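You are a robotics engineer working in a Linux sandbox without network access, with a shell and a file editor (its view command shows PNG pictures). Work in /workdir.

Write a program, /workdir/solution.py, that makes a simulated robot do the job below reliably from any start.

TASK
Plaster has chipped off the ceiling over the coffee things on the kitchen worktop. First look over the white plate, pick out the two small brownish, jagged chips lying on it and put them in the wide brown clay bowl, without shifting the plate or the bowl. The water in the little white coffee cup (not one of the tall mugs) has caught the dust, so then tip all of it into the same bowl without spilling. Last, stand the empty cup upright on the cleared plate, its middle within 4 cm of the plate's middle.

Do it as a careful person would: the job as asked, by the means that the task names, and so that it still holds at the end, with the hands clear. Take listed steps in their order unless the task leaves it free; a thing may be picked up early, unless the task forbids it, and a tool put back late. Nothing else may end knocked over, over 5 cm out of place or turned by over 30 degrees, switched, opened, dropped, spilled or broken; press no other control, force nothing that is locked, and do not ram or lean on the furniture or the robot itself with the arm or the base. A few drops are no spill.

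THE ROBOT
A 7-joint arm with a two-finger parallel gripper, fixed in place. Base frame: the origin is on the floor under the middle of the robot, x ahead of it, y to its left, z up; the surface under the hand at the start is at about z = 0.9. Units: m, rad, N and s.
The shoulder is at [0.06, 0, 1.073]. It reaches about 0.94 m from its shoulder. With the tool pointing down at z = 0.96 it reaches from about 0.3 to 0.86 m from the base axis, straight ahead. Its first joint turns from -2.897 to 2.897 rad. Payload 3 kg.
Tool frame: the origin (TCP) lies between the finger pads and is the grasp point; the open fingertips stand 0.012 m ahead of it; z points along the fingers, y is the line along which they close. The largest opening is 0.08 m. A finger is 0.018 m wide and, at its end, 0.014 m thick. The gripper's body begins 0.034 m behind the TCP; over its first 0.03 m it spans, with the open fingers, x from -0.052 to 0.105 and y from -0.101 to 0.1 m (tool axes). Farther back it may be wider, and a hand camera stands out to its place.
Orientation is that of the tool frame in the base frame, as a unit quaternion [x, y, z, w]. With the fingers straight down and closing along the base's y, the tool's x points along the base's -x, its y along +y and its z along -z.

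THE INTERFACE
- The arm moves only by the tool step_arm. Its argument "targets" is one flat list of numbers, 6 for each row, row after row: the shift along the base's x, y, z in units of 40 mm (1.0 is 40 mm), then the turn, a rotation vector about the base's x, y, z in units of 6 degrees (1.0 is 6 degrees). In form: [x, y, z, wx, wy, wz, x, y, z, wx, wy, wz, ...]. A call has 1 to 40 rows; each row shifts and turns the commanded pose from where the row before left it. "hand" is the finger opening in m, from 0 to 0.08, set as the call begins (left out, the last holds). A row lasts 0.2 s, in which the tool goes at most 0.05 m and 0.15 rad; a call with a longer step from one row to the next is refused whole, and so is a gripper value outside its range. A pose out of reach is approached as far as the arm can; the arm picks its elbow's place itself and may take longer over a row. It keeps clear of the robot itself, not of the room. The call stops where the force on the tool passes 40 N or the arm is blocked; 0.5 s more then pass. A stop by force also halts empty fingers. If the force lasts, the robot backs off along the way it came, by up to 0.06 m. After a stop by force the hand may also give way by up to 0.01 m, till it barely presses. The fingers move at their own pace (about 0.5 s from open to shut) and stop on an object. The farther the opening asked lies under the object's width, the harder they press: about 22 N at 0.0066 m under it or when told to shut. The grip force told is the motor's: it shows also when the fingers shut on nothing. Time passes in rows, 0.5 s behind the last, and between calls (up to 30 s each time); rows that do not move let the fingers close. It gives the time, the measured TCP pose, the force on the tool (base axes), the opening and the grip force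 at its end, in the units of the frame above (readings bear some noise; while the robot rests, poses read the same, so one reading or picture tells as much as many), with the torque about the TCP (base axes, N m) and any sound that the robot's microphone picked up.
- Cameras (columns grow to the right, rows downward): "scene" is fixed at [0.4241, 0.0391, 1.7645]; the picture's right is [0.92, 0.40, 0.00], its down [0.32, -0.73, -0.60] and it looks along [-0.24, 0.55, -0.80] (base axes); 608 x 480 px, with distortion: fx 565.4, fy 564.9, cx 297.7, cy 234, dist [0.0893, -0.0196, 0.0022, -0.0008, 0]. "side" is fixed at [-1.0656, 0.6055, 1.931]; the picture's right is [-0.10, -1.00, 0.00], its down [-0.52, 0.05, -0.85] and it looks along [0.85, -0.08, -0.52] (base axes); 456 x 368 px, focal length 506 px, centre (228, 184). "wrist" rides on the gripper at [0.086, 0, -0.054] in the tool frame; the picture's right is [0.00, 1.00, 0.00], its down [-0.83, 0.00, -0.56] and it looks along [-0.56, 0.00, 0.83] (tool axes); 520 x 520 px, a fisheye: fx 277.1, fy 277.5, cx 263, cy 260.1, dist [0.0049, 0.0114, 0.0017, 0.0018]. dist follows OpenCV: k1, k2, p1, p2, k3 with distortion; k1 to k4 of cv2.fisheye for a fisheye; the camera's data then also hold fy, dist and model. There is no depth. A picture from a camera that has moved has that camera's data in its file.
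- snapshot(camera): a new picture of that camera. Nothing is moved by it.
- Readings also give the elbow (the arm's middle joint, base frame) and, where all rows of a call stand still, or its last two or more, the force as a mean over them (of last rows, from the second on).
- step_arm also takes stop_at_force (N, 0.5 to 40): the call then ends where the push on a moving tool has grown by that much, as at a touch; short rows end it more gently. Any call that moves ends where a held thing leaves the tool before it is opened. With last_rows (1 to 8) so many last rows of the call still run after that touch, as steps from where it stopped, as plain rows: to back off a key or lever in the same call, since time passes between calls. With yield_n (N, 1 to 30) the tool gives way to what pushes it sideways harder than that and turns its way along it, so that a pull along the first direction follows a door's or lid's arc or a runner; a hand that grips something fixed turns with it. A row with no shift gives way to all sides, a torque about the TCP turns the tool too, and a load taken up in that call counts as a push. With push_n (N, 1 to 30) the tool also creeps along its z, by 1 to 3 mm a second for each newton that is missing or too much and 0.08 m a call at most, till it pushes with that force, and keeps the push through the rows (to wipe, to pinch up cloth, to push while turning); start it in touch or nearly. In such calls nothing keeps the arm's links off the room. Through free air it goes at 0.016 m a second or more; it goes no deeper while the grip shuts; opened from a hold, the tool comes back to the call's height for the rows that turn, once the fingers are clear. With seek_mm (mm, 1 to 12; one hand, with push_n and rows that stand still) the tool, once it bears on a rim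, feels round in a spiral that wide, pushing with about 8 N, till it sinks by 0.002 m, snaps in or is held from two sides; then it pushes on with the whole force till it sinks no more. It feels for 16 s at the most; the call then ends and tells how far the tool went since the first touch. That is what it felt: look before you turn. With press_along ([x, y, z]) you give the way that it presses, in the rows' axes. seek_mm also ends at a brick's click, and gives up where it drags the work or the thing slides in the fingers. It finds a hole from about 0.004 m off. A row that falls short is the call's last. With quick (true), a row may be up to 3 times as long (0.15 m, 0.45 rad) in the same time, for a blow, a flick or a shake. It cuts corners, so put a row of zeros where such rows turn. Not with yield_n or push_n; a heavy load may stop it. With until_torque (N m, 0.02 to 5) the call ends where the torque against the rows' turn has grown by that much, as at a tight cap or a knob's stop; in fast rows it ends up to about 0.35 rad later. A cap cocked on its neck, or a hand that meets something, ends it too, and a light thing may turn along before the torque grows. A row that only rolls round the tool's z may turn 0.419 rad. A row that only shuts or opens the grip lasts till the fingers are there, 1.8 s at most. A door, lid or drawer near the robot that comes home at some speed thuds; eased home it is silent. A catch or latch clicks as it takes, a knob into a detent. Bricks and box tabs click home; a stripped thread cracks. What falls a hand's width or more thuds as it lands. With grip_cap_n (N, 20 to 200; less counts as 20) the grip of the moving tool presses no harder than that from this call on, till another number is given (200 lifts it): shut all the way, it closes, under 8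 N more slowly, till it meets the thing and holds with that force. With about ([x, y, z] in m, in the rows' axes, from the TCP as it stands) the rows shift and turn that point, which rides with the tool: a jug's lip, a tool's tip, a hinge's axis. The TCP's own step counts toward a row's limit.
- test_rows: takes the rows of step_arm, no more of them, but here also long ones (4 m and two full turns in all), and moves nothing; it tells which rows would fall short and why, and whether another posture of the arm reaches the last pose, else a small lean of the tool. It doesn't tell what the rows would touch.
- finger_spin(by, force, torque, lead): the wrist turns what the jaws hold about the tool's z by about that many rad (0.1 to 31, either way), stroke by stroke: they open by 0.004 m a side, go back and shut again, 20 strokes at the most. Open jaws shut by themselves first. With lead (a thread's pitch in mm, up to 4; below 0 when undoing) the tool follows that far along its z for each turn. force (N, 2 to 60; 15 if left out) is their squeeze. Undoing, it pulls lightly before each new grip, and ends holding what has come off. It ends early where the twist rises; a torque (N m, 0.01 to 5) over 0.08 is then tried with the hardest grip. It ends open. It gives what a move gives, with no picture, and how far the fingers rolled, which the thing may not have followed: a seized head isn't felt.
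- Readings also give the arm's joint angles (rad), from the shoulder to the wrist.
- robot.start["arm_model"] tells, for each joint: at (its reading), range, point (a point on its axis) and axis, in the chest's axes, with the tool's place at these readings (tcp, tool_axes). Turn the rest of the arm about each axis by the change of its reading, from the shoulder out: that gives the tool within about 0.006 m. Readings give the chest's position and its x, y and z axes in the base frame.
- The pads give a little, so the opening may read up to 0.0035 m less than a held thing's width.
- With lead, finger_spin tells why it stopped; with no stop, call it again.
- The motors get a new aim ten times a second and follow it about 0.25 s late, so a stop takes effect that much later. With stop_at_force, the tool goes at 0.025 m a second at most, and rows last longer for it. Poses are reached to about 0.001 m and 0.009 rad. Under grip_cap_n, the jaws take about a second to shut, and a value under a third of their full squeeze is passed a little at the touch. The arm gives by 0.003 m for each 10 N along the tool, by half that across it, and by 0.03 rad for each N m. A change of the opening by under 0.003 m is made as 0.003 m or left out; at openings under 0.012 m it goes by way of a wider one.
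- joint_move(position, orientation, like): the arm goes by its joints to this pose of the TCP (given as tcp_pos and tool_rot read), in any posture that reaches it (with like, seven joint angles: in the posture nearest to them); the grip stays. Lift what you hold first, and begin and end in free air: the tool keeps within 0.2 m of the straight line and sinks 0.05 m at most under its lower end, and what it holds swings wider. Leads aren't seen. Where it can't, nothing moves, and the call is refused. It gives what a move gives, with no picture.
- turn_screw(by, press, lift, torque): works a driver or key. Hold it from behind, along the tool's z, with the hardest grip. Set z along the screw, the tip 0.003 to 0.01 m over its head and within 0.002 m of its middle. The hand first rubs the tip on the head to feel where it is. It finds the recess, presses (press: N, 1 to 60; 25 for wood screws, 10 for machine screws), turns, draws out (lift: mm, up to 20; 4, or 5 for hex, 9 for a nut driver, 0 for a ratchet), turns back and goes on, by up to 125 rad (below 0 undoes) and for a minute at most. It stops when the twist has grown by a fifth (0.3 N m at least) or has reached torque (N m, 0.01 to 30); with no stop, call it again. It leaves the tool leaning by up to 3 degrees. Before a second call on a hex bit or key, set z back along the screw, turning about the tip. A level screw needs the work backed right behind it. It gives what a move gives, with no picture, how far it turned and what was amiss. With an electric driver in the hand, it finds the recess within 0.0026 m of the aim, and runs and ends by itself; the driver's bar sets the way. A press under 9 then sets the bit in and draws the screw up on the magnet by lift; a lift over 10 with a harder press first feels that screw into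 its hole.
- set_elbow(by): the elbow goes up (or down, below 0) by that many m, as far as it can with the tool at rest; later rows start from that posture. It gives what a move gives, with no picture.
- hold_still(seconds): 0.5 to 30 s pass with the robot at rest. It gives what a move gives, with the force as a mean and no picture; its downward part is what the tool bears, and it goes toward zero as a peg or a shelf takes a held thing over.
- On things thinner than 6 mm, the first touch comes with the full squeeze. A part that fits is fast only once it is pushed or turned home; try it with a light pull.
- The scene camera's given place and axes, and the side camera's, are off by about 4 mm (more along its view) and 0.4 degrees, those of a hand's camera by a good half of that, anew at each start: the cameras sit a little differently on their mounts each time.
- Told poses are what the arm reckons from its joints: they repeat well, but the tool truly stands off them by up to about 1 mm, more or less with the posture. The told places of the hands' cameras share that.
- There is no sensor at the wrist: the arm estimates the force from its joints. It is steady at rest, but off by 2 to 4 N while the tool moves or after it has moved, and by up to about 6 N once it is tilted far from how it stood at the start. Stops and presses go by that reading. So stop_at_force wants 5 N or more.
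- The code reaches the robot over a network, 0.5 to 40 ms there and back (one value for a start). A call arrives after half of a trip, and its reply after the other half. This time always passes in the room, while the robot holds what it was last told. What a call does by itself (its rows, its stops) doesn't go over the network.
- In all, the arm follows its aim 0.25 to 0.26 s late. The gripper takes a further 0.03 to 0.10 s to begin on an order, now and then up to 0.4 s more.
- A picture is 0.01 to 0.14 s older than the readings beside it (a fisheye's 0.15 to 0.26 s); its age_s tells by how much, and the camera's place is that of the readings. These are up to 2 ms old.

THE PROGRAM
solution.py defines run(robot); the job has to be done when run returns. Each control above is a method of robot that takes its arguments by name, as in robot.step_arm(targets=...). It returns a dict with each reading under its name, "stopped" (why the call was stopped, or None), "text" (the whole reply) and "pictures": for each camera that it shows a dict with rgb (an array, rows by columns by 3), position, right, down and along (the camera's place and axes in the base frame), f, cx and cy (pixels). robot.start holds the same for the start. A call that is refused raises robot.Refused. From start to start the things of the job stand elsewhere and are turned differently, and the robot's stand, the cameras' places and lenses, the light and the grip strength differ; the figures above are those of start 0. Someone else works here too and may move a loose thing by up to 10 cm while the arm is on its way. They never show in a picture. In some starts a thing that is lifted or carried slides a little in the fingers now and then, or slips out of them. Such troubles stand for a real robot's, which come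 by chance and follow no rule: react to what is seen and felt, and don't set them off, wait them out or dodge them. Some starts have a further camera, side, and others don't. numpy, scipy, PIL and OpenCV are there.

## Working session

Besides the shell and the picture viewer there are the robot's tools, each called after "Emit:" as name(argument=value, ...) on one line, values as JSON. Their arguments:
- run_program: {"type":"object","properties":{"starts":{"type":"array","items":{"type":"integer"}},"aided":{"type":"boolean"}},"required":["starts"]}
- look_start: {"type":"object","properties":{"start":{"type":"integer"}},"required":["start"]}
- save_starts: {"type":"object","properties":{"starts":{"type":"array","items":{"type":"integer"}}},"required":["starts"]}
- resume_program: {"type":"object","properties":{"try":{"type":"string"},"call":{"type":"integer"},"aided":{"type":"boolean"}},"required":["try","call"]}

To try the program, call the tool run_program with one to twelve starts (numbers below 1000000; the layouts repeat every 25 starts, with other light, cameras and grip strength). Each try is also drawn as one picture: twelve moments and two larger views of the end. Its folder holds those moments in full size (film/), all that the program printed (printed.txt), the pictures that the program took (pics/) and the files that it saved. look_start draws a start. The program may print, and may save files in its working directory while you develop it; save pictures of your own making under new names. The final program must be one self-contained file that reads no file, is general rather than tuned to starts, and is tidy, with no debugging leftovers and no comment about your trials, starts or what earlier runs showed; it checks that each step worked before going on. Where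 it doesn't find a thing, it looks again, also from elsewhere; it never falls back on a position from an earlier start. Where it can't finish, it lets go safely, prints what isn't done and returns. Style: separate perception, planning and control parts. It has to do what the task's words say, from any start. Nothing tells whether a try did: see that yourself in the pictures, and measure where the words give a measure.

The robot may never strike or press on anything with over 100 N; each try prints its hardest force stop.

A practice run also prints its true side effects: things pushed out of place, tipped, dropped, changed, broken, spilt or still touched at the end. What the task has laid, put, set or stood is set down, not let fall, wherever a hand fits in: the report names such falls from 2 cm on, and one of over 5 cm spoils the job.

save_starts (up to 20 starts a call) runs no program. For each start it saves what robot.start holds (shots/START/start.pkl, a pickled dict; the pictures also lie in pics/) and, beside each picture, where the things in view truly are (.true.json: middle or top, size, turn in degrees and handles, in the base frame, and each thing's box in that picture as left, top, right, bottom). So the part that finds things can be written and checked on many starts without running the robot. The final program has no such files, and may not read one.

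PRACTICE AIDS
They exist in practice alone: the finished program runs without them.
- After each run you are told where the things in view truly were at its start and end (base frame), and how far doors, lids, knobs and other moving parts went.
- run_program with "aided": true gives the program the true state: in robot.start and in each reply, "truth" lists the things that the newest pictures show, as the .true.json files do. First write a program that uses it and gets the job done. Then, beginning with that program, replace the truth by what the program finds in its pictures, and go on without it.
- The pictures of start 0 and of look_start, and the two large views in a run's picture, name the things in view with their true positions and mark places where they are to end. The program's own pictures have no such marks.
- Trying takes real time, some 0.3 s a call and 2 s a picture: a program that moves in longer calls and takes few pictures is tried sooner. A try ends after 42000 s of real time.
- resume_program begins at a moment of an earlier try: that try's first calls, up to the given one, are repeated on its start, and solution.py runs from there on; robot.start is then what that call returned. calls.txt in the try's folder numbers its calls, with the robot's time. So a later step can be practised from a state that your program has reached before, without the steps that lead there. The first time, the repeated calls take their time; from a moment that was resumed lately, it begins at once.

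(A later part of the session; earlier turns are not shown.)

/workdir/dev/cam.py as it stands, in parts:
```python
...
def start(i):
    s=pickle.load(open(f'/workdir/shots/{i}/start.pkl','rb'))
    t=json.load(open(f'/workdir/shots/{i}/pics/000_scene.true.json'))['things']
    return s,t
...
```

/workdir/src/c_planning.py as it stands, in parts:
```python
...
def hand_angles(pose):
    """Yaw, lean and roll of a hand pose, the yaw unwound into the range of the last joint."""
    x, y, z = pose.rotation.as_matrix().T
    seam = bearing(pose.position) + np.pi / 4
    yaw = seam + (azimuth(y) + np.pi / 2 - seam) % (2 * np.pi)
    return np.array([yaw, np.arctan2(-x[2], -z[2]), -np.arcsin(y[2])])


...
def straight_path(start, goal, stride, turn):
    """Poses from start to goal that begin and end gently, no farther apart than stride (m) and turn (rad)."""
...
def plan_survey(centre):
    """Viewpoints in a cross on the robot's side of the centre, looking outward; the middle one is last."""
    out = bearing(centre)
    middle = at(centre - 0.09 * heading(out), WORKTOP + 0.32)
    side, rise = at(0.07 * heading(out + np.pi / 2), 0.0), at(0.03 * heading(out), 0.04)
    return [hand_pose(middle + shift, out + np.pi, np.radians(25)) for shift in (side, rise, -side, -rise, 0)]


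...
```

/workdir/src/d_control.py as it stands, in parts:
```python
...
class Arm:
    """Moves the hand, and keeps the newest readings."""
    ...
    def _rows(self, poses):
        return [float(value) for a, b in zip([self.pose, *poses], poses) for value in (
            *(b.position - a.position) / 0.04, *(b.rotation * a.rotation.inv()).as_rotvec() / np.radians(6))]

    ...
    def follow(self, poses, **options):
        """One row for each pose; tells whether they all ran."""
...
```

```bash
cd /workdir; cat src/c_planning.py src/d_control.py
```

```text
# ------------------------------------------------------------------ planning

TRAVEL = WORKTOP + 0.13             # tool height at which the hand passes over cups, mugs and the bowl
CARRY = BOWL_RIM + 0.045            # and at which a chip clears the bowl's rim, however it hangs
GRIP_DEPTH = 0.022                  # of the finger pads under the cup's rim: as deep as the palm allows
TWISTS = np.radians(np.arange(80, 371, 5))      # hand yaws the last joint allows, counted from the arm's bearing
TILTS = np.radians(np.arange(0, 126, 5))        # of the cup as it pours
ANY_LEAN = (0.0, -0.2, 0.2, -0.4)
HAND_BOXES = np.array([                         # low and high corners in the tool frame, without the fingers
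    [[-0.032, -0.102, -0.100], [0.032, 0.102, -0.034]],
    [[0.060, -0.016, -0.075], [0.105, 0.016, -0.040]],
    [[-0.052, -0.016, -0.064], [-0.030, 0.016, -0.034]],
    [[-0.046, -0.050, -0.160], [0.046, 0.050, -0.100]],
    [[-0.055, -0.090, -0.290], [0.055, 0.090, -0.160]],
])


def bearing(position):
    return azimuth(np.asarray(position)[:2] - SHOULDER[:2])


def hand_pose(position, yaw, lean=0.0, roll=0.0):
    """Fingers down with the camera side toward yaw; a lean lowers the camera side, a roll one finger."""
    return Pose(np.asarray(position, float), Rotation.from_euler("ZXY", [yaw, np.pi + roll, -lean]))


def hand_angles(pose):
    """Yaw, lean and roll of a hand pose, the yaw unwound into the range of the last joint."""
    x, y, z = pose.rotation.as_matrix().T
    seam = bearing(pose.position) + np.pi / 4
    yaw = seam + (azimuth(y) + np.pi / 2 - seam) % (2 * np.pi)
    return np.array([yaw, np.arctan2(-x[2], -z[2]), -np.arcsin(y[2])])


def twist(pose):
    return hand_angles(pose)[0] - bearing(pose.position)


def overhead(pose, z=TRAVEL):
    return Pose(at(pose.position, max(pose.position[2], z)), pose.rotation)


def between(start, goal, shares):
    a, b = (np.r_[pose.position, hand_angles(pose)] for pose in (start, goal))
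    return [hand_pose(point[:3], *point[3:]) for point in a + np.outer(shares, b - a)]


def straight_path(start, goal, stride, turn):
    """Poses from start to goal that begin and end gently, no farther apart than stride (m) and turn (rad)."""
    length = np.linalg.norm(goal.position - start.position)
    angle = np.linalg.norm(hand_angles(goal) - hand_angles(start))
    count = int(np.ceil(1.5 * max(length / stride, angle / turn, 0.5)))
    shares = np.arange(1, count + 1) / count
    return between(start, goal, shares ** 2 * (3 - 2 * shares))


def in_reach(pose):
    """Whether the wrist, 0.207 m behind the tool and 0.088 m beside its axis, is within the arm's span."""
    x, y, z = pose.to_local(SHOULDER)
    return np.hypot(np.hypot(x, y) - 0.088, z + 0.207) < 0.703


def approachable(pose):
    """Whether the arm can hold the pose and come down on it from travel height."""
    return TWISTS[0] - 0.05 <= twist(pose) <= TWISTS[-1] + 0.05 and in_reach(pose) and in_reach(overhead(pose))


def clearance(pose, obstacles):
    """Least distance from the hand and wrist (not the fingers) to the obstacle points and the worktop."""
    middle, half = HAND_BOXES.mean(axis=1), np.ptp(HAND_BOXES, axis=1) / 2
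    lowest = pose.to_base(middle)[:, 2] - half @ abs(pose.rotation.as_matrix()[2])
    gaps = abs(pose.to_local(obstacles)[:, None] - middle) - half
    distance = np.linalg.norm(np.maximum(gaps, 0), axis=2) + np.minimum(gaps.max(axis=2), 0)
    return min(distance.min(initial=1.0), lowest.min() - WORKTOP - 0.02)


def lifted_clear(pose, obstacles, gap):
    """The pose, raised as far as it takes to clear the obstacles."""
    while clearance(pose, obstacles) < gap:
        pose = pose.shifted(0.001 * UP)
    return pose


def crowding(pose, obstacles, wanted=0.03):
    """Cost of a pose for coming closer to things than wanted."""
    gap = clearance(pose, obstacles)
    return 10 * max(0.0, 1 - gap / wanted) + 30 * (gap < 0.001)


def effort(now, pose):
    """Cost of a pose for the turn that it takes and for bringing the last joint near an end."""
    cramp = max(0.0, abs(twist(pose) - TWISTS.mean()) - np.radians(110))
    return 0.3 * abs(hand_angles(pose)[0] - hand_angles(now)[0]) + 3 * cramp


def cheapest(options):
    """The plans of (cost, plan) pairs, the cheapest first."""
    return [plan for _, plan in sorted(options, key=lambda option: option[0])]


class Layout:
    """Where things were last seen."""

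    def __init__(self):
        self.place = {}
        self.others = np.empty((0, 3))

    def ground(self, points):
        """Height of the plate, or of the worktop beside it, under the points."""
        radius = apart(points, self.place["plate"])
        profile = np.interp(radius, (WELL_RADIUS, PLATE_RADIUS), (WELL_FLOOR, PLATE_RIM))
        return np.where(radius < PLATE_RADIUS, profile, WORKTOP)

    def standing(self, vessel):
        """The vessel with its rim as high as it is at its place."""
        if vessel.name == "cup" and "cup" in self.place:
            return replace(vessel, rim=float(self.ground(self.place["cup"])) + CUP_HEIGHT)
        return vessel

    def add_others(self, points):
        """Keep the points that belong to none of the job's vessels, as columns down to the worktop."""
        for name, radius in (("plate", PLATE_RADIUS), ("bowl", BOWL_RADIUS), ("cup", HANDLE_REACH)):
            points = points[apart(points, self.place[name]) > radius + 0.02]
        columns = np.concatenate([points - UP * drop for drop in np.arange(0, 0.2, 0.024)])
        self.others = np.unique(columns[columns[:, 2] > WORKTOP + 0.02].round(3), axis=0)

    def rim(self, vessel):
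        """Points round the top of a vessel, and wherever the cup's handle may be."""
        place, z = self.place[vessel.name], self.standing(vessel).rim
        points = circle(place, vessel.edges[0][0] + 0.002, z)
        return np.concatenate([points, circle(place, HANDLE_REACH, z - 0.004)]) if vessel is CUP else points

    def obstacles(self, without=()):
        rims = [self.rim(vessel) for vessel in (PLATE, BOWL, CUP) if vessel.name in self.place and vessel not in without]
        return np.concatenate([self.others, *rims])


def plan_lookout(direction, lean):
    return hand_pose(at(SHOULDER[:2] + 0.42 * heading(direction), WORKTOP + 0.33), direction + np.pi, lean)


def plan_survey(centre):
    """Viewpoints in a cross on the robot's side of the centre, looking outward; the middle one is last."""
    out = bearing(centre)
    middle = at(centre - 0.09 * heading(out), WORKTOP + 0.32)
    side, rise = at(0.07 * heading(out + np.pi / 2), 0.0), at(0.03 * heading(out), 0.04)
    return [hand_pose(middle + shift, out + np.pi, np.radians(25)) for shift in (side, rise, -side, -rise, 0)]


def plan_plate_views(plate):
    """Two looks at the plate with the hand turned half round between them."""
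    yaws = bearing(plate) + np.radians([270, 90])
    return [hand_pose(at(plate - 0.03 * heading(yaw), TRAVEL + 0.01), yaw) for yaw in yaws]


def plan_route(now, goal, layout):
    """Waypoints to the goal: none, unless the hand has to do its turning over the plate for lack of room."""
    def room(route):
        poses = [pose for leg in zip([now, *route], route) for pose in between(*leg, np.linspace(0.1, 0.9, 9))]
        return min(0.02, *(clearance(pose, layout.others) for pose in poses))

    middle = at(layout.place["plate"], goal.position[2])
    over_plate = [hand_pose(middle, bearing(middle) + twist(pose), *hand_angles(pose)[1:]) for pose in (now, goal)]
    return max([goal], [*over_plate, goal], key=room)


def plan_over(target, z, now, obstacles, ahead=0.0, leans=ANY_LEAN):
    """Poses with a target that far ahead of the fingers on the camera side, best first."""
    for lean in leans:
        options = []
        for yaw in bearing(target) + TWISTS:
            pose = hand_pose(at(target - ahead * heading(yaw), z), yaw, lean)
            if approachable(pose):
                options.append((crowding(pose, obstacles) + effort(now, pose), pose))
        if options:
            return cheapest(options)
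    return []


def plan_sweep(layout):
    """Viewpoints that show the worktop all round the plate and the bowl."""
    plate, bowl = layout.place["plate"], layout.place["bowl"]
    views = [hand_pose(at(place, TRAVEL), bearing(place) + np.radians(turn))
             for place in ((plate + bowl) / 2, plate, bowl - 0.04 * heading(bearing(bowl))) for turn in (100, 190, 280)]
    return [pose for pose in views if approachable(pose) and clearance(pose, layout.others) > 0.02]


def plan_chip_grasps(chip, margin, now, layout):
    """(pose, opening) pairs that close across the chip's narrow side, with the fingertips flush with the ground.

    Where the palm needs room, the hand leans away with the edge of its fingertips on the ground.
    """
    obstacles, options = layout.obstacles(), []
    placings = ((0.0, 0.0), (-0.003, 0.0), (0.003, 0.0), (0.004, -0.2), (0.005, -0.38))
    for yaw, (shift, lean) in product(bearing(chip.centre) + TWISTS, placings):
        across = heading(yaw - np.pi / 2)
        spread = (chip.outline - chip.centre) @ across
        centre = chip.centre + across * (spread.max() + spread.min()) / 2 + shift * heading(yaw)
        opening = np.ptp(spread) + margin
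        tips = np.array([(x, side * (opening / 2 + y), FINGERTIP)
                         for x, side, y in product((-0.009, 0.009), (-1, 1), (0.0, 0.012))])
        heights = layout.ground(hand_pose(at(centre, 0.0), yaw).to_base(tips))
        slope = np.clip(np.linalg.lstsq(tips, heights, rcond=None)[0][:2], -0.3, 0.3)
        pose = hand_pose(at(centre, 0.0), yaw, lean - slope[0], -slope[1])
        pose = pose.shifted(-pose.rotation.apply([0, 0, FINGERTIP]))
        level = (layout.ground(pose.to_base(tips)) - pose.to_base(tips)[:, 2]).max()
        pose = pose.shifted(level * UP)
        if approachable(pose) and clearance(pose, obstacles) > 0.001:
            misfit = 4 * opening + 2 * (level - layout.ground(chip.centre)) + 0.5 * abs(shift)
            options.append((1000 * misfit + crowding(pose, obstacles, 0.012) + effort(now, pose), (pose, opening)))
    return cheapest(options)


def plan_release(lying, now, layout):
    """Poses with the fingers deep in the bowl, beside the chips lying there, and the palm just clear of its rim."""
    bowl = layout.place["bowl"]
    spots = bowl + grid((0, 0), 0.018, 0.006).reshape(-1, 2)
    room = np.min([apart(spots, chip.centre) for chip in lying] + [np.full(len(spots), 0.03)], axis=0)
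    stretch = np.maximum(apart(spots, SHOULDER) - 0.755, 0)
    best = spots[np.argmax(room - 0.3 * apart(spots, bowl) - stretch)]
    poses = plan_over(best, BOWL_RIM - 0.032, now, layout.obstacles(without=(BOWL,)))
    return [lifted_clear(pose, layout.rim(BOWL), 0.0035) for pose in poses[:1]]


def plan_cup_grasps(handle, now, layout):
    """Grasps across the cup from above, the handle clear of the fingers and of the lip that will pour."""
    place = at(layout.place["cup"], layout.standing(CUP).rim - GRIP_DEPTH)
    obstacles, options = layout.obstacles(without=(CUP,)), []
    for yaw, lean in product(bearing(place) + TWISTS, (12, 6, 0)):
        off = np.degrees(abs(wrap(handle - yaw)))
        pose = hand_pose(place, yaw, np.radians(lean))
        if (off < 52 or 128 < off < 150) and approachable(pose):
            tips = pose.to_base(list(product((-0.012, 0.012), (-0.057, 0.057), (FINGERTIP,))))
            snag = (tips[:, 2] < layout.ground(tips) + 0.004).any()
            misfit = (off / 50) ** 2 + (12 - lean) / 4 + 8 * snag
            options.append((misfit + crowding(pose, obstacles, 0.025) + effort(now, pose), pose))
    return cheapest(options)


def pouring_pose(lip, yaw, lean, tilt):
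    """The hand's pose with the cup, gripped at that lean, tipped away from the camera side about its lip."""
    lip_in_tool = hand_pose(np.zeros(3), 0.0, lean).to_local([-CUP_RADIUS, 0, GRIP_DEPTH])
    pose = hand_pose(lip, yaw, lean - tilt)
    return pose.shifted(-pose.rotation.apply(lip_in_tool))


def plan_pours(lean, layout):
    """Pouring paths, one pose for each of TILTS, with the lip as low over the bowl as the hand allows."""
    bowl, rim, others = layout.place["bowl"], layout.rim(BOWL), layout.obstacles(without=(CUP, BOWL))
    options = []
    for turn, nearer in product(np.radians([95, 85, 105, 120, 135, 265, 280, 295, 310]), (0.01, 0.025, 0.04)):
        yaw = bearing(bowl) + turn
        lip = bowl + 0.015 * heading(yaw) - nearer * heading(bearing(bowl))
        heights = BOWL_RIM + 0.04 * np.maximum(1 - TILTS / 0.7, 0)
        path = [lifted_clear(pouring_pose(at(lip, z), yaw, lean, tilt), rim, 0.011) for z, tilt in zip(heights, TILTS)]
        if all(in_reach(pose) and in_reach(overhead(pose)) for pose in path):
            tightest = max(crowding(pose, others) for pose in path[::3])
            options.append((tightest + abs(turn - np.pi / 2) + 40 * nearer, path))
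    return cheapest(options)


# ------------------------------------------------------------------- control

MOST_ROWS = 40
FINE_STEP, FINE_OPENING = 0.0031, 0.012     # the least change of the opening, and the least opening set directly


class Trouble(Exception):
    """A step can't be done."""


class Slipped(Trouble):
    """The held thing has left the fingers."""


@dataclass
class Hold:
    """Where a thing was gripped, the opening then, and the opening under which it is gone."""
    grasp: Pose
    opening: float
    least_opening: float


class Arm:
    """Moves the hand, and keeps the newest readings."""

    def __init__(self, robot):
        self.robot = robot
        self.reading = robot.start
        self.hold = None
        self.quick_jaws = False
        self.camera_offset = np.zeros(3)

    @property
    def pose(self):
        return Pose(np.array(self.reading["tcp_pos"], float), Rotation.from_quat(self.reading["tool_rot"]))

    @property
    def opening(self):
        return self.reading["gripper_width"]

    @property
    def has_slid(self):
        """Whether the fingers bear on another part of the held thing than they gripped."""
        return abs(self.opening - self.hold.opening) > 0.001

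    def picture(self, camera="wrist"):
        data = self.robot.snapshot(camera=camera)["pictures"][camera]
        return Picture(data, self.pose, self.opening, self.camera_offset) if camera == "wrist" else Picture(data)

    def _rows(self, poses):
        return [float(value) for a, b in zip([self.pose, *poses], poses) for value in (
            *(b.position - a.position) / 0.04, *(b.rotation * a.rotation.inv()).as_rotvec() / np.radians(6))]

    def can_follow(self, poses):
        return "fall short" not in self.robot.test_rows(targets=self._rows(poses))["text"]

    def is_at(self, goal):
        return (np.linalg.norm(self.pose.position - goal.position) < 0.005
                and (goal.rotation * self.pose.rotation.inv()).magnitude() < 0.05)

    def follow(self, poses, **options):
        """One row for each pose; tells whether they all ran."""
        for first in range(0, len(poses), MOST_ROWS):
            self.reading = self.robot.step_arm(targets=self._rows(poses[first:first + MOST_ROWS]), **options)
            log('  rows', len(poses), self.reading['tcp_pos'], 'err', np.round((self.pose.position - poses[min(first + 40, len(poses)) - 1].position) * 1000, 1), 'F', self.reading['contact_force'], 'w', self.opening, self.reading['gripper_force'], 'q', self.reading['joint angles'], 'el', self.reading['elbow'], self.reading['stopped'] or '')
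            if self.hold and self.opening < self.hold.least_opening:
                self.hold = None
                raise Slipped("it keeps slipping out of the fingers")
            if self.reading["stopped"]:
                return False
        return True

    def move(self, goal, gently=False, **options):
        """A straight move that ends at rest, so that a picture taken next matches the readings."""
        stride, turn = (0.022, 0.11) if gently else (0.045, 0.13)
        for _ in range(4):
            path = straight_path(self.pose, goal, stride, turn)
            if len(path) > MOST_ROWS - 2:
                self.move(path[len(path) // 2], gently, **options)
                continue
            self.follow(path + [goal] * 2, **options)
            if self.is_at(goal):
                return
        raise Trouble("the arm doesn't get where it has to go")

    def rise(self, z=TRAVEL):
        if self.pose.position[2] < z - 0.006:
            self.move(overhead(self.pose, z), gently=True)

    def lower(self, goal, overshoot=0.0, creep=0.009):
        """Feel the way down to the goal, or that far past it; gives the height over the goal where this ended.

        From the creep height on it goes a millimetre a row. The force reading drifts while the arm moves,
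        so an early stop counts only if it comes again.
        """
        stop = np.inf
        for _ in range(5):
            height = self.pose.position[2] - goal.position[2]
            heights = np.r_[np.arange(height - 0.005, creep, -0.005), np.arange(min(creep, height), -overshoot, -0.001)]
            free = self.follow([goal.shifted(UP * z) for z in (*heights, -overshoot)], stop_at_force=5)
            height = self.pose.position[2] - goal.position[2]
            if free or height < 0.002 or abs(height - stop) < 0.002:
                break
            creep, stop = max(creep, height + 0.004), height
            self.follow([self.pose.shifted(0.004 * UP)] * 2)
        return height

    def grip(self, force, least_opening):
        """Shut the fingers with that force; tells whether they hold something at least that wide."""
        self.follow([self.pose] * 6, hand=0.0, grip_cap_n=force)
        if self.opening > least_opening:
            self.hold = Hold(self.pose, self.opening, least_opening)
        return self.hold is not None

    def try_jaws(self, force):
        """Shut the empty hand to learn whether that force cap slows it; weak jaws shut at full speed regardless."""
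        self.open(FULL_OPENING)
        began = self.reading["time"]
        self.follow([self.pose], hand=0.0, grip_cap_n=force)
        self.quick_jaws = self.reading["time"] - began < 2.3
        log('quick', self.quick_jaws, self.reading["time"] - began)
        self.open(FULL_OPENING)

    def pinch(self, force, least_opening):
        """Grip a brittle thing that lies on the ground; tells whether it is held.

        Quick jaws would strike it, so they close in by small steps until they touch.
        """
        if self.quick_jaws:
            steps = max(int((self.opening - FINE_OPENING) / FINE_STEP), 1)
            for opening in np.linspace(self.opening, FINE_OPENING, steps + 1)[1:]:
                if self.reading["gripper_force"] < 4:
                    self.follow([self.pose] * 2, hand=float(opening))
        return self.grip(force, least_opening)

    def open(self, opening):
        self.hold = None
        self.follow([self.pose] * 3, hand=opening)

    def tip(self, path, seconds):
        """Slowly along a pouring path, wait at its end, and come back higher up; tells whether the end was reached."""
        slow = [pose for leg in zip(path, path[1:]) for pose in between(*leg, (1 / 3, 2 / 3, 1))]
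        reached = self.follow(slow) and self.is_at(path[-1])
        if reached:
            self.reading = self.robot.hold_still(seconds=seconds)
            log('tipped', self.picture() and self.picture('scene') and '')
        last = int(np.argmin([(pose.rotation * self.pose.rotation.inv()).magnitude() for pose in path]))
        back = [overhead(pose) for pose in path[last::-1]]
        self.move(back[0], gently=True)
        self.follow(back)
        self.move(back[-1], gently=True)
        return reached
```

```bash
cd /workdir; cat src/e_job.py src/f_debug.py; cat dev/build.sh; cat dev/ed.py
```

```text
# ------------------------------------------------------------------- the job

CHIP_FORCE, CUP_FORCE = 20, 30      # N; plaster crumbles in a hard grip


def first(plans, trouble):
    if not plans:
        raise Trouble(trouble)
    return plans[0]


class Job:
    def __init__(self, robot):
        self.arm = Arm(robot)
        self.layout = Layout()
        self.fixed_cameras = [name for name in robot.start["pictures"] if name != "wrist"]
        self.plain = None           # the plate's white in the hand camera
        self.cup_lean = None        # of the hand against the cup, while it has it
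        self.pours = 0

    # Getting about and looking

    @property
    def has_cup(self):
        return self.arm.hold is not None and self.cup_lean is not None

    def travel(self, goal, **options):
        """Straight up out of the crockery, or down below the wall cupboards, and only then across."""
        self.arm.rise(goal.position[2])
        if self.arm.pose.position[2] > TRAVEL + 0.02:
            self.arm.move(Pose(at(self.arm.pose.position, TRAVEL), self.arm.pose.rotation), gently=self.has_cup)
        for waypoint in plan_route(self.arm.pose, goal, self.layout):
            self.arm.move(waypoint, gently=self.has_cup, **options)

    def stand_back(self, direction):
        """Out from under the wall cupboards, then high up with the camera looking that way."""
        pose = plan_lookout(direction, self.cup_lean if self.has_cup else 0.3)
        self.arm.rise()
        if apart(self.arm.pose.position, SHOULDER) > apart(pose.position, SHOULDER) + 0.01:
            self.arm.move(Pose(at(pose.position, self.arm.pose.position[2]), self.arm.pose.rotation), gently=True)
        self.arm.move(pose, gently=True)

    def lookouts(self):
        """Pictures from ever more places: the fixed cameras, then the hand camera from high up."""
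        for camera in self.fixed_cameras:
            yield self.arm.picture(camera)
        yield self.arm.picture()
        middle = bearing(self.layout.place.get("plate", self.arm.pose.position))
        for turn in (0, -0.5, -1.0, 0.5):
            self.stand_back(middle + turn)
            yield self.arm.picture()
            yield self.arm.picture(self.fixed_cameras[0])

    def search(self, vessel, refuted=()):
        """Note the rough place of a vessel: anywhere in reach, but not on other things or where it wasn't."""
        for picture in self.lookouts():
            for score, place in spot([picture], vessel, SHOULDER, 0.85):
                new = all(apart(place, wrong) > 0.02 for wrong in (*refuted, *self.layout.others))
                if score > vessel.far_score and 0.3 < apart(place, SHOULDER) < 0.9 and new:
                    log('search', vessel.name, score, place)
                    self.layout.place[vessel.name] = place
                    return place
        raise Trouble(f"the {vessel.name} is nowhere to be seen")

    def sight(self, picture, vessel):
        """Note the exact place of a vessel from a close picture; tells whether it shows."""
        rim = measure(picture, self.layout.standing(vessel), self.layout.place[vessel.name])
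        if rim is not None:
            self.layout.place[vessel.name] = rim[0]
        return rim is not None

    def still_there(self, vessel, tolerance, place):
        return self.sight(self.arm.picture(), vessel) and apart(self.layout.place[vessel.name], place) < tolerance

    def look_at(self, vessel, ahead, **options):
        """Bring the hand over a vessel until a picture shows it there; gives that picture."""
        missed = []
        for _ in range(6):
            aim = self.layout.place[vessel.name]
            leans = (self.cup_lean,) if self.has_cup else ANY_LEAN
            poses = plan_over(aim, TRAVEL, self.arm.pose, self.layout.others, ahead, leans)
            self.travel(first(poses, f"the {vessel.name} is out of reach"), **options)
            picture = self.arm.picture()
            if not self.sight(picture, vessel):
                self.search(vessel, refuted=missed)
                missed.append(aim)
            elif apart(self.layout.place[vessel.name], aim) < 0.025:
                return picture
        raise Trouble(f"the {vessel.name} doesn't show from close by")

    def survey(self):
        """Find the vessels, map what else stands around, and calibrate the hand camera on the plate."""
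        views = []
        for pose in plan_survey(self.search(PLATE)):
            self.arm.move(pose)
            views.append(self.arm.picture())
        for vessel in (PLATE, BOWL, CUP):
            self.search(vessel)
        self.layout.add_others(standing_things(views[-1], views[:-1], self.layout.place["plate"]))
        for _ in range(3):
            pair = []
            for pose in plan_plate_views(self.layout.place["plate"]):
                self.arm.move(pose)
                pair.append(self.arm.picture())
            offset = camera_offset(pair, self.layout.place["plate"])
            if offset is not None:
                log('offset', offset)
                self.sight(pair[1], PLATE)
                self.plain = plate_colour(pair[1], self.layout.place["plate"])
                self.arm.camera_offset = offset
                return
            self.search(PLATE)
        raise Trouble("the plate doesn't show from close by")

    # The chips

    def chips_on_plate(self):
        picture = self.look_at(PLATE, 0.03)
        return find_chips(picture, self.plain, self.layout.place["plate"], PLATE_RADIUS, WELL_FLOOR)

    def chips_in_bowl(self):
        picture = self.look_at(BOWL, 0.015)
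        return find_chips(picture, self.plain, self.layout.place["bowl"], 0.07, BOWL_FLOOR)

    def chips_on_worktop(self, centre, radius, least_wood):
        picture = self.arm.picture()
        return [chip for chip in find_chips(picture, self.plain, centre, radius, WORKTOP)
                if wood_around(picture, self.plain, chip.centre) > least_wood
                and apart(self.layout.others, chip.centre).min(initial=1.0) > 0.03]

    def stray_chips(self):
        """A chip that has come to lie on the worktop; it has to show again from right above."""
        for view in plan_sweep(self.layout):
            self.travel(view, hand=FULL_OPENING)
            for chip in self.chips_on_worktop(view.position, 0.22, 0.55):
                for pose in plan_over(chip.centre, TRAVEL, self.arm.pose, self.layout.others, 0.04)[:1]:
                    self.travel(pose)
                    chips = self.chips_on_worktop(chip.centre, 0.01, 0.4)
                    log('EVENT stray', chip.centre, [c.centre for c in chips])
                    if chips:
                        return chips
        return []

    def pick_chip(self, chip, margin):
        """Pinch a chip with the fingertips on the ground beside it; tells whether it is held."""
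        grasp, opening = first(plan_chip_grasps(chip, margin, self.arm.pose, self.layout), "a chip lies out of reach")
        log('chip', chip.centre, 'twist', np.degrees(twist(grasp)), 'angles', np.degrees(hand_angles(grasp)), 'open', opening, 'z', grasp.position[2], 'gap', clearance(grasp, self.layout.obstacles()))
        self.travel(overhead(grasp), hand=opening)
        self.arm.move(grasp.shifted(0.04 * UP))
        if not find_chips(self.arm.picture(), self.plain, chip.centre, 0.005, float(self.layout.ground(chip.centre))):
            log('EVENT chip not seen again')
            return False
        height = self.arm.lower(grasp, overshoot=0.004)
        log('touch', round(height * 1000, 1))
        if height < 0.002 and self.arm.pinch(CHIP_FORCE, 0.001):
            self.arm.rise(CARRY)
            return True
        log('EVENT chip missed')
        self.arm.open(opening)
        return False

    def lay_chip(self, lying):
        """Lower the held chip into the bowl as far as the hand fits, and let go."""
        for _ in range(4):
            bowl = self.layout.place["bowl"]
            goal = first(plan_release(lying, self.arm.pose, self.layout), "the bowl is out of reach")
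            log('release', goal.position, np.degrees(hand_angles(goal)))
            self.travel(overhead(goal, CARRY))
            if self.still_there(BOWL, 0.01, bowl) and self.arm.lower(goal, creep=0.016) < 0.016:
                self.arm.open(0.03)
                return
            log('EVENT release put off')
            lying = self.chips_in_bowl()
        raise Trouble("the hand doesn't get into the bowl")

    def clear_plate(self):
        """Move chips until the plate is bare and the bowl has them all."""
        self.arm.try_jaws(CHIP_FORCE)
        misses = laid = 0
        for _ in range(14):
            lying, chips = self.chips_in_bowl(), self.chips_on_plate()
            log('in bowl', len(lying), 'on plate', [c.centre for c in chips])
            if not chips and len(lying) < CHIPS:
                chips = self.stray_chips()
            if not chips:
                # Two chips that touch show as one.
                if len(lying) >= CHIPS or lying and laid >= CHIPS:
                    return
                raise Trouble("a chip is nowhere to be seen")
            try:
                if self.pick_chip(chips[misses // 2 % len(chips)], 0.012 + 0.003 * (misses % 3)):
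                    self.lay_chip(lying)
                    misses, laid = 0, laid + 1
                else:
                    misses += 1
            except Slipped:
                log('EVENT chip slipped', self.arm.pose.position)
        raise Trouble("a chip can't be picked up")

    # The cup

    def pick_cup(self, picture):
        """Grip the cup that the picture shows and lift it; tells whether it is held."""
        handle = find_handle(picture, self.layout.place["cup"], self.layout.standing(CUP).rim)
        grasp = first(plan_cup_grasps(handle, self.arm.pose, self.layout), "the cup is out of reach")
        log('handle', np.degrees(handle), 'grasp', np.degrees(hand_angles(grasp)), 'twist', np.degrees(twist(grasp)), 'gap', clearance(grasp, self.layout.obstacles(without=(CUP,))))
        self.travel(overhead(grasp))
        self.arm.move(grasp.shifted(0.05 * UP))
        if not self.still_there(CUP, 0.005, grasp.position):
            log('EVENT cup not there')
            return False
        if self.arm.lower(grasp) < 0.004 and self.arm.grip(CUP_FORCE, 0.05):
            self.cup_lean = hand_angles(self.arm.pose)[1]
            self.arm.rise()
            return True
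        log('EVENT cup missed')
        self.arm.open(FULL_OPENING)
        return False

    def pour(self, fussy):
        """Tip the held cup out over the bowl. If fussy, give up on a grip that has slid; tells whether it poured."""
        for _ in range(4):
            paths = plan_pours(self.cup_lean, self.layout)
            bowl = self.layout.place["bowl"]
            if fussy and self.arm.has_slid:
                log('EVENT cup slid')
                return False
            self.travel(overhead(first(paths, "the bowl is out of reach")[0]))
            if not self.still_there(BOWL, 0.012, bowl):
                log('EVENT bowl not there')
                self.look_at(BOWL, 0.03)
                continue
            path = first([path for path in paths if self.arm.can_follow(path)], "the arm can't tip the cup over the bowl")
            log('pour twist', np.degrees(twist(path[0])), [p is path for p in paths].index(True), min(clearance(p, self.layout.obstacles(without=(CUP, BOWL))) for p in path))
            self.travel(overhead(path[0]))
            self.arm.move(path[0], gently=True)
            if fussy and self.arm.has_slid:
                log('EVENT cup slid')
                return False
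            if self.still_there(BOWL, 0.015, bowl) and self.arm.tip(path, seconds=3):
                self.pours += 1
                return True
            log('EVENT pour put off')
        raise Trouble("the arm can't tip the cup over the bowl")

    def set_down(self, goal):
        """Feel the held thing down at the goal, though it may hang lower by now, and let go."""
        height = self.arm.lower(goal, overshoot=0.012, creep=0.028)
        log('set down', round(height * 1000, 1))
        self.arm.open(FULL_OPENING if self.has_cup else 0.03)

    def put_back(self):
        grasp = self.arm.hold.grasp
        self.travel(overhead(grasp))
        self.set_down(grasp)

    def stand_cup(self):
        """Set the held cup down in the middle of the plate."""
        for _ in range(4):
            self.look_at(PLATE, 0.04)
            poses = plan_over(self.layout.place["plate"], WELL_FLOOR + CUP_HEIGHT - GRIP_DEPTH, self.arm.pose,
                              self.layout.obstacles(without=(CUP,)), leans=(self.cup_lean,))
            goal = first(poses, "the plate is out of reach")
            self.travel(overhead(goal))
            self.arm.move(goal.shifted(0.05 * UP), gently=True)
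            if self.still_there(PLATE, 0.012, goal.position):
                self.layout.place["cup"] = goal.position[:2]
                self.set_down(goal)
                return
            log('EVENT plate not there')
        raise Trouble("the plate doesn't stay in place")

    def empty_cup(self):
        """Handle the cup until it is seen standing empty on the plate."""
        for attempt in range(8):
            self.cup_lean = None
            picture = self.look_at(CUP, 0.05, hand=FULL_OPENING)
            cup = self.layout.place["cup"]
            wet = shows_water(picture, cup, self.layout.standing(CUP).rim) or self.pours == 0
            log('water', wet, 'off plate', apart(cup, self.layout.place["plate"]))
            if not wet and apart(cup, self.layout.place["plate"]) < 0.025:
                return
            if wet and self.pours >= 3:
                raise Trouble("the cup still seems to hold water")
            try:
                if not self.pick_cup(picture):
                    continue
                if not wet or self.pour(fussy=attempt < 4):
                    self.stand_cup()
                else:
                    self.put_back()
            except Slipped:
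                print("The cup slipped out of the fingers" + (", and water may be spilt." if wet else "."))
                log('EVENT cup slipped')
                self.layout.place["cup"] = self.arm.pose.position[:2]
                self.arm.open(FULL_OPENING)
        raise Trouble("the cup doesn't come to stand empty on the plate")

    # Finishing

    def withdraw(self):
        """Put back what is still held, and take the hand away."""
        if self.arm.hold:
            self.put_back()
        self.stand_back(bearing(self.layout.place.get("plate", self.arm.pose.position)))


def run(robot):
    job = Job(robot)
    steps = [(job.survey, "looking over the worktop"),
             (job.clear_plate, "putting the chips in the bowl"),
             (job.empty_cup, "emptying the cup and standing it on the plate")]
    try:
        while steps:
            steps[0][0]()
            steps.pop(0)
    except (Trouble, robot.Refused) as trouble:
        print(f"Stopped: {trouble}. Not done: {', '.join(name for _, name in steps)}.")
    log('bowl', not steps and job.look_at(BOWL, 0.015) and '')
    try:
        job.withdraw()
    except (Trouble, robot.Refused) as trouble:
        print(f"The hand isn't clear: {trouble}.")


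def log(*values):
    with open("log.txt", "a") as file, np.printoptions(precision=4, suppress=True, linewidth=250):
        print(*values, file=file)
cd /workdir; cat src/[a-z]_*.py > dev/sol.py
def sub(f,a,b):
    s=open(f).read(); assert s.count(a)==1,(f,a,s.count(a)); open(f,'w').write(s.replace(a,b))
A,B,C,D,J=['/workdir/src/'+n for n in ('a_head.py','b_perception.py','c_planning.py','d_control.py','e_job.py')]
```

```bash
cd /workdir; ls runs/044_start522; cat runs/044_start522/calls.txt | cut -c1-400 | head -20; cat runs/044_start522/printed.txt; cat runs/044_start522/log.txt 2>/dev/null | cut -c1-330 | head -20; cat dev/p_common.py; cat dev/p13.py
```

```text
calls.txt
film
film.png
log.txt
pics
printed.txt
solution.py
1 0.0 s snapshot
2 1.1 s step_arm
3 2.0 s step_arm
4 2.9 s step_arm
5 3.9 s step_arm
6 8.2 s step_arm
Stopped: the arm doesn't get where it has to go. Not done: looking over the worktop, putting the chips in the bowl, emptying the cup and standing it on the plate.
search plate 0.76926726 [0.255 0.588]
  rows 18 [-0.0205, 0.3859, 1.2475] err [-180.7 -138.7   27.5] F [-0.8, 0.2, 0.3] w 0.0799 0.0 q [1.14, -0.585, 0.461, 2.114, 0.243, 1.562, 1.508] el [-0.0199, -0.0869, 1.3769] 
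  rows 18 [-0.0175, 0.3873, 1.2465] err [-177.7 -137.3   26.5] F [-0.1, -0.1, 0.8] w 0.0799 0.0 q [1.103, -0.592, 0.485, 2.114, 0.25, 1.562, 1.473] el [-0.0259, -0.086, 1.376] 
  rows 17 [-0.0156, 0.3896, 1.2469] err [-175.8 -135.    26.9] F [0.1, 0.8, 0.6] w 0.0799 0.1 q [1.07, -0.595, 0.506, 2.108, 0.253, 1.564, 1.442] el [-0.032, -0.0843, 1.3751] 
  rows 17 [-0.0127, 0.3913, 1.2459] err [-172.9 -133.3   25.9] F [0.0, 1.1, 0.2] w 0.0799 0.0 q [1.035, -0.6, 0.525, 2.107, 0.265, 1.564, 1.408] el [-0.0361, -0.082, 1.374] 
bowl False
  rows 19 [0.1927, 0.3986, 1.2299] err [ 0.5 -0.  -0.1] F [0.7, -0.2, -1.9] w 0.0799 0.1 q [1.162, -0.627, 0.066, 2.347, 0.052, 1.115, -0.045] el [0.0081, -0.106, 1.3772] 

def setup(robot):
    job = Job(robot); arm = job.arm
    job.search(PLATE); job.search(BOWL); job.search(CUP)
    arm.move(plan_survey(job.layout.place['plate'])[-1])
    pair = []
    for pose in plan_plate_views(job.layout.place["plate"]):
        arm.move(pose); pair.append(arm.picture())
    arm.camera_offset = camera_offset(pair, job.layout.place["plate"])
    job.sight(arm.picture(), PLATE)
    job.plain = plate_colour(pair[1], job.layout.place["plate"])
    return job, arm

def note(*values):
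    with open("note.txt", "a") as file, np.printoptions(precision=4, suppress=True, linewidth=250):
        print(*values, file=file)

def touch(arm, xy, yaw, opening, top=0.936):
    arm.follow([Pose(at(arm.pose.position, max(top, arm.pose.position[2])), arm.pose.rotation)])
    arm.move(hand_pose(at(xy, top), yaw), hand=opening)
    arm.follow([hand_pose(at(xy, z), yaw) for z in [0.932, *np.arange(0.928, 0.914, -0.001)]], stop_at_force=5)
    return arm.pose.position[2]

def long_axis(chip):
    a = np.radians(np.arange(0, 180, 5)); return a[np.argmin([np.ptp(chip.outline @ heading(x + np.pi / 2)) for x in a])]

def trials(robot, count, close, shift=0.0):
    job, arm = setup(robot); plate = job.layout.place['plate']; rng = np.random.default_rng(1)
    for trial in range(count):
        arm.travel(hand_pose(at(plate + [0.03, 0], TRAVEL), np.pi))
        pic = arm.picture()
        chips = sorted(find_chips(pic, job.plain, plate, 0.09, WELL_FLOOR), key=lambda c: pic.sample(at(c.centre, 0.91)[None, None])[LIGHT][0, 0])
        dark = trial % 3 != 2
        chip = chips[0] if dark else chips[-1]
        yaw = np.pi + wrap(2 * long_axis(chip)) / 2 + (0.25 if trial == 0 else 0)
        width = np.ptp(chip.outline @ heading(yaw + np.pi / 2))
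        centre = chip.centre + shift * heading(yaw)
        arm.move(hand_pose(at(centre, 0.935), yaw), hand=0.024)
        arm.lower(hand_pose(at(centre, 0.916), yaw), creep=0.009)
        z = arm.pose.position[2]
        out = close(arm, width)
        stop = arm.follow([arm.pose.shifted(0.004 * k * UP) for k in (1, 2, 3, 4, 5)] + [arm.pose.shifted(0.02 * UP)] * 3)
        note(trial, 'dark' if dark else 'tan', (chip.centre - plate) * 1000, round(np.degrees(yaw)), f'vis {width:.4f} z {z:.4f}', out, 'lifted', arm.opening, arm.reading['gripper_force'])
        if arm.opening > 0.002:
            back = plate + np.array([0.022, 0.012]) * (1 if dark else -1)
            arm.move(hand_pose(at(back, 0.94), np.pi)); arm.move(hand_pose(at(back, 0.926), np.pi))
        arm.open(0.024)

def why(arm):
    s = arm.reading['stopped'] or ''
    return 'F' if 'passed' in s else 'L' if 'left' in s else ''

def run(robot):
    arm = Arm(robot); rng = np.random.default_rng(); arm.quick_jaws = STAGED
    yaw = hand_angles(arm.pose)[0]; d = rng.normal(0, [0.0015, 0.0007, 0.06])
    g = hand_pose(at(np.array([0.2433, 0.549]) + d[0] * heading(yaw) + d[1] * heading(yaw + np.pi / 2), 0.92), yaw + d[2])
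    arm.move(g.shifted(0.03 * UP)); h = arm.lower(g, overshoot=0.004)
    arm.pinch(20, 0.001); a = (arm.opening, arm.reading['contact_force'][2])
    try: arm.rise(0.95)
    except Slipped: pass
    print(STAGED, (d * [1e3, 1e3, 57]).round(1), round(h * 1e3, 1), a, arm.opening)
```

```bash
cd /workdir; cp solution.py old/sol_v3_debug.py; cat src/a_head.py src/b_perception.py src/c_planning.py src/d_control.py src/e_job.py src/f_debug.py > /tmp/base.py; cat /tmp/base.py - > solution.py <<'EOF'

def run(robot):
    arm = Arm(robot)
    print(robot.start['tcp_pos'], robot.start['joint angles'], robot.start['elbow'])
    goal = plan_survey(np.array([0.255, 0.588]))[0]
    print(np.degrees(hand_angles(arm.pose)), np.degrees(hand_angles(goal)))
    path = straight_path(arm.pose, goal, 0.045, 0.13)
    print(robot.test_rows(targets=arm._rows(path))['text'][:700])
    arm.follow(path + [goal] * 2)
    print({k: v for k, v in arm.reading.items() if k not in ('pictures', 'text')})
    print(arm.reading['text'][:900])
EOF
```

```text
(no output)
```

Emit:
run_program(starts=[522])

```text
start 522: the program ran to its end; ended at 1 s after 2 calls; force stops 0; side effects: none; picture: runs/045_start522/film.png
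truly, at the start (base frame, m): plaster flake middle [0.229, 0.561, 0.91], turned 0.0 degrees; clay bowl middle [0.515, 0.576, 0.931], turned 88.0 degrees; plaster flake middle [0.29, 0.6, 0.91], turned 1.0 degrees; coffee cup middle [0.084, 0.747, 0.926], turned 122.0 degrees; side plate middle [0.26, 0.58, 0.908], turned 0.0 degrees; cleaning cloth middle [-0.09, 0.629, 0.905], its own corners [[-0.134, 0.575, 0.903], [-0.129, 0.573, 0.905], [-0.127, 0.574, 0.906], [-0.132, 0.577, 0.909]], 27% lying open
truly, at the end (base frame, m): plaster flake middle [0.229, 0.561, 0.91], turned 0.0 degrees; clay bowl middle [0.515, 0.576, 0.931], turned 88.0 degrees; plaster flake middle [0.29, 0.6, 0.91], turned 1.0 degrees; coffee cup middle [0.084, 0.747, 0.926], turned 122.0 degrees; side plate middle [0.26, 0.58, 0.908], turned 0.0 degrees; cleaning cloth middle [-0.09, 0.629, 0.905], its own corners [[-0.134, 0.575, 0.903], [-0.129, 0.573, 0.905], [-0.127, 0.574, 0.906], [-0.132, 0.577, 0.909]], 27% lying open
[-0.0242, 0.3829, 1.2475] [1.175, -0.586, 0.44, 2.121, 0.239, 1.562, 1.548] [-0.0161, -0.09, 1.3781]
[179.88540848  -0.          -0.        ] [ 2.51652793e+02  2.50000000e+01 -6.36110936e-15]
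would fall short: row 2, 3, 4, 5, 6, 7, 8, 9, 10, 11, 12 (row 2: the arm would meet the robot's body; short by 0.006 m and 0.035 rad; another posture of the arm reaches the last pose)
{'stopped': None, 'time': 0.9, 'tcp_pos': [-0.0207, 0.3859, 1.2475], 'tool_rot': [-0.011, 1.0, 0.0, 0.003], 'contact_force': [-0.6, 0.3, 0.8], 'moment': [-0.07, -0.15, 0.14], 'gripper_width': 0.0799, 'gripper_force': 0.0, 'joint angles': [1.14, -0.585, 0.461, 2.114, 0.244, 1.562, 1.508], 'elbow': [-0.0209, -0.0869, 1.3769], 'out of reach, approached as far as the arm can': "row 2 (row 2: the arm would meet the robot's body; short by 0.006 m and 0.035 rad)", "joints allow a turn about the tool's z of": [0.175, 0.0], 'chest position': [-0.0, -0.0001, 1.073], 'chest axes': [[1.0, 0.0, 0.0], [0.0, 1.0, 0.0], [0.0, 0.0, 1.0]]}
time: 0.9
tcp_pos: [-0.0207, 0.3859, 1.2475]
tool_rot: [-0.011, 1.0, 0.0, 0.003]
contact_force: [-0.6, 0.3, 0.8]
moment: [-0.07, -0.15, 0.14]
gripper_width: 0.0799
gripper_force: 0.0
joint angles: [1.14, -0.585, 0.461, 2.114, 0.244, 1.562, 1.508]
elbow: [-0.0209, -0.0869, 1.3769]
out of reach, approached as far as the arm can: row 2 (row 2: the arm would meet the robot's body; short by 0.006 m and 0.035 rad)
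joints allow a turn about the tool's z of: [0.175, 0.0]
chest position: [-0.0, -0.0001, 1.073]
chest axes: [[1.0, 0.0, 0.0], [0.0, 1.0, 0.0], [0.0, 0.0, 1.0]]
```

```bash
cd /workdir; ls runs/045_start522/film runs/045_start522/pics runs/044_start522/film
```

```text
runs/044_start522/film:
00_0s.png
01_0s.png
02_0s.png
03_0s.png
04_0s.png
05_0s.png
06_8s.png
07_8s.png
08_8s.png
09_8s.png
10_8s.png
11_8s.png

runs/045_start522/film:
00_0s.png
01_0s.png
02_0s.png
03_0s.png
04_0s.png
05_0s.png
06_1s.png
07_1s.png
08_1s.png
09_1s.png
10_1s.png
11_1s.png

runs/045_start522/pics:
000_scene.json
000_scene.png
000_side.json
000_side.png
000_wrist.json
000_wrist.png
```

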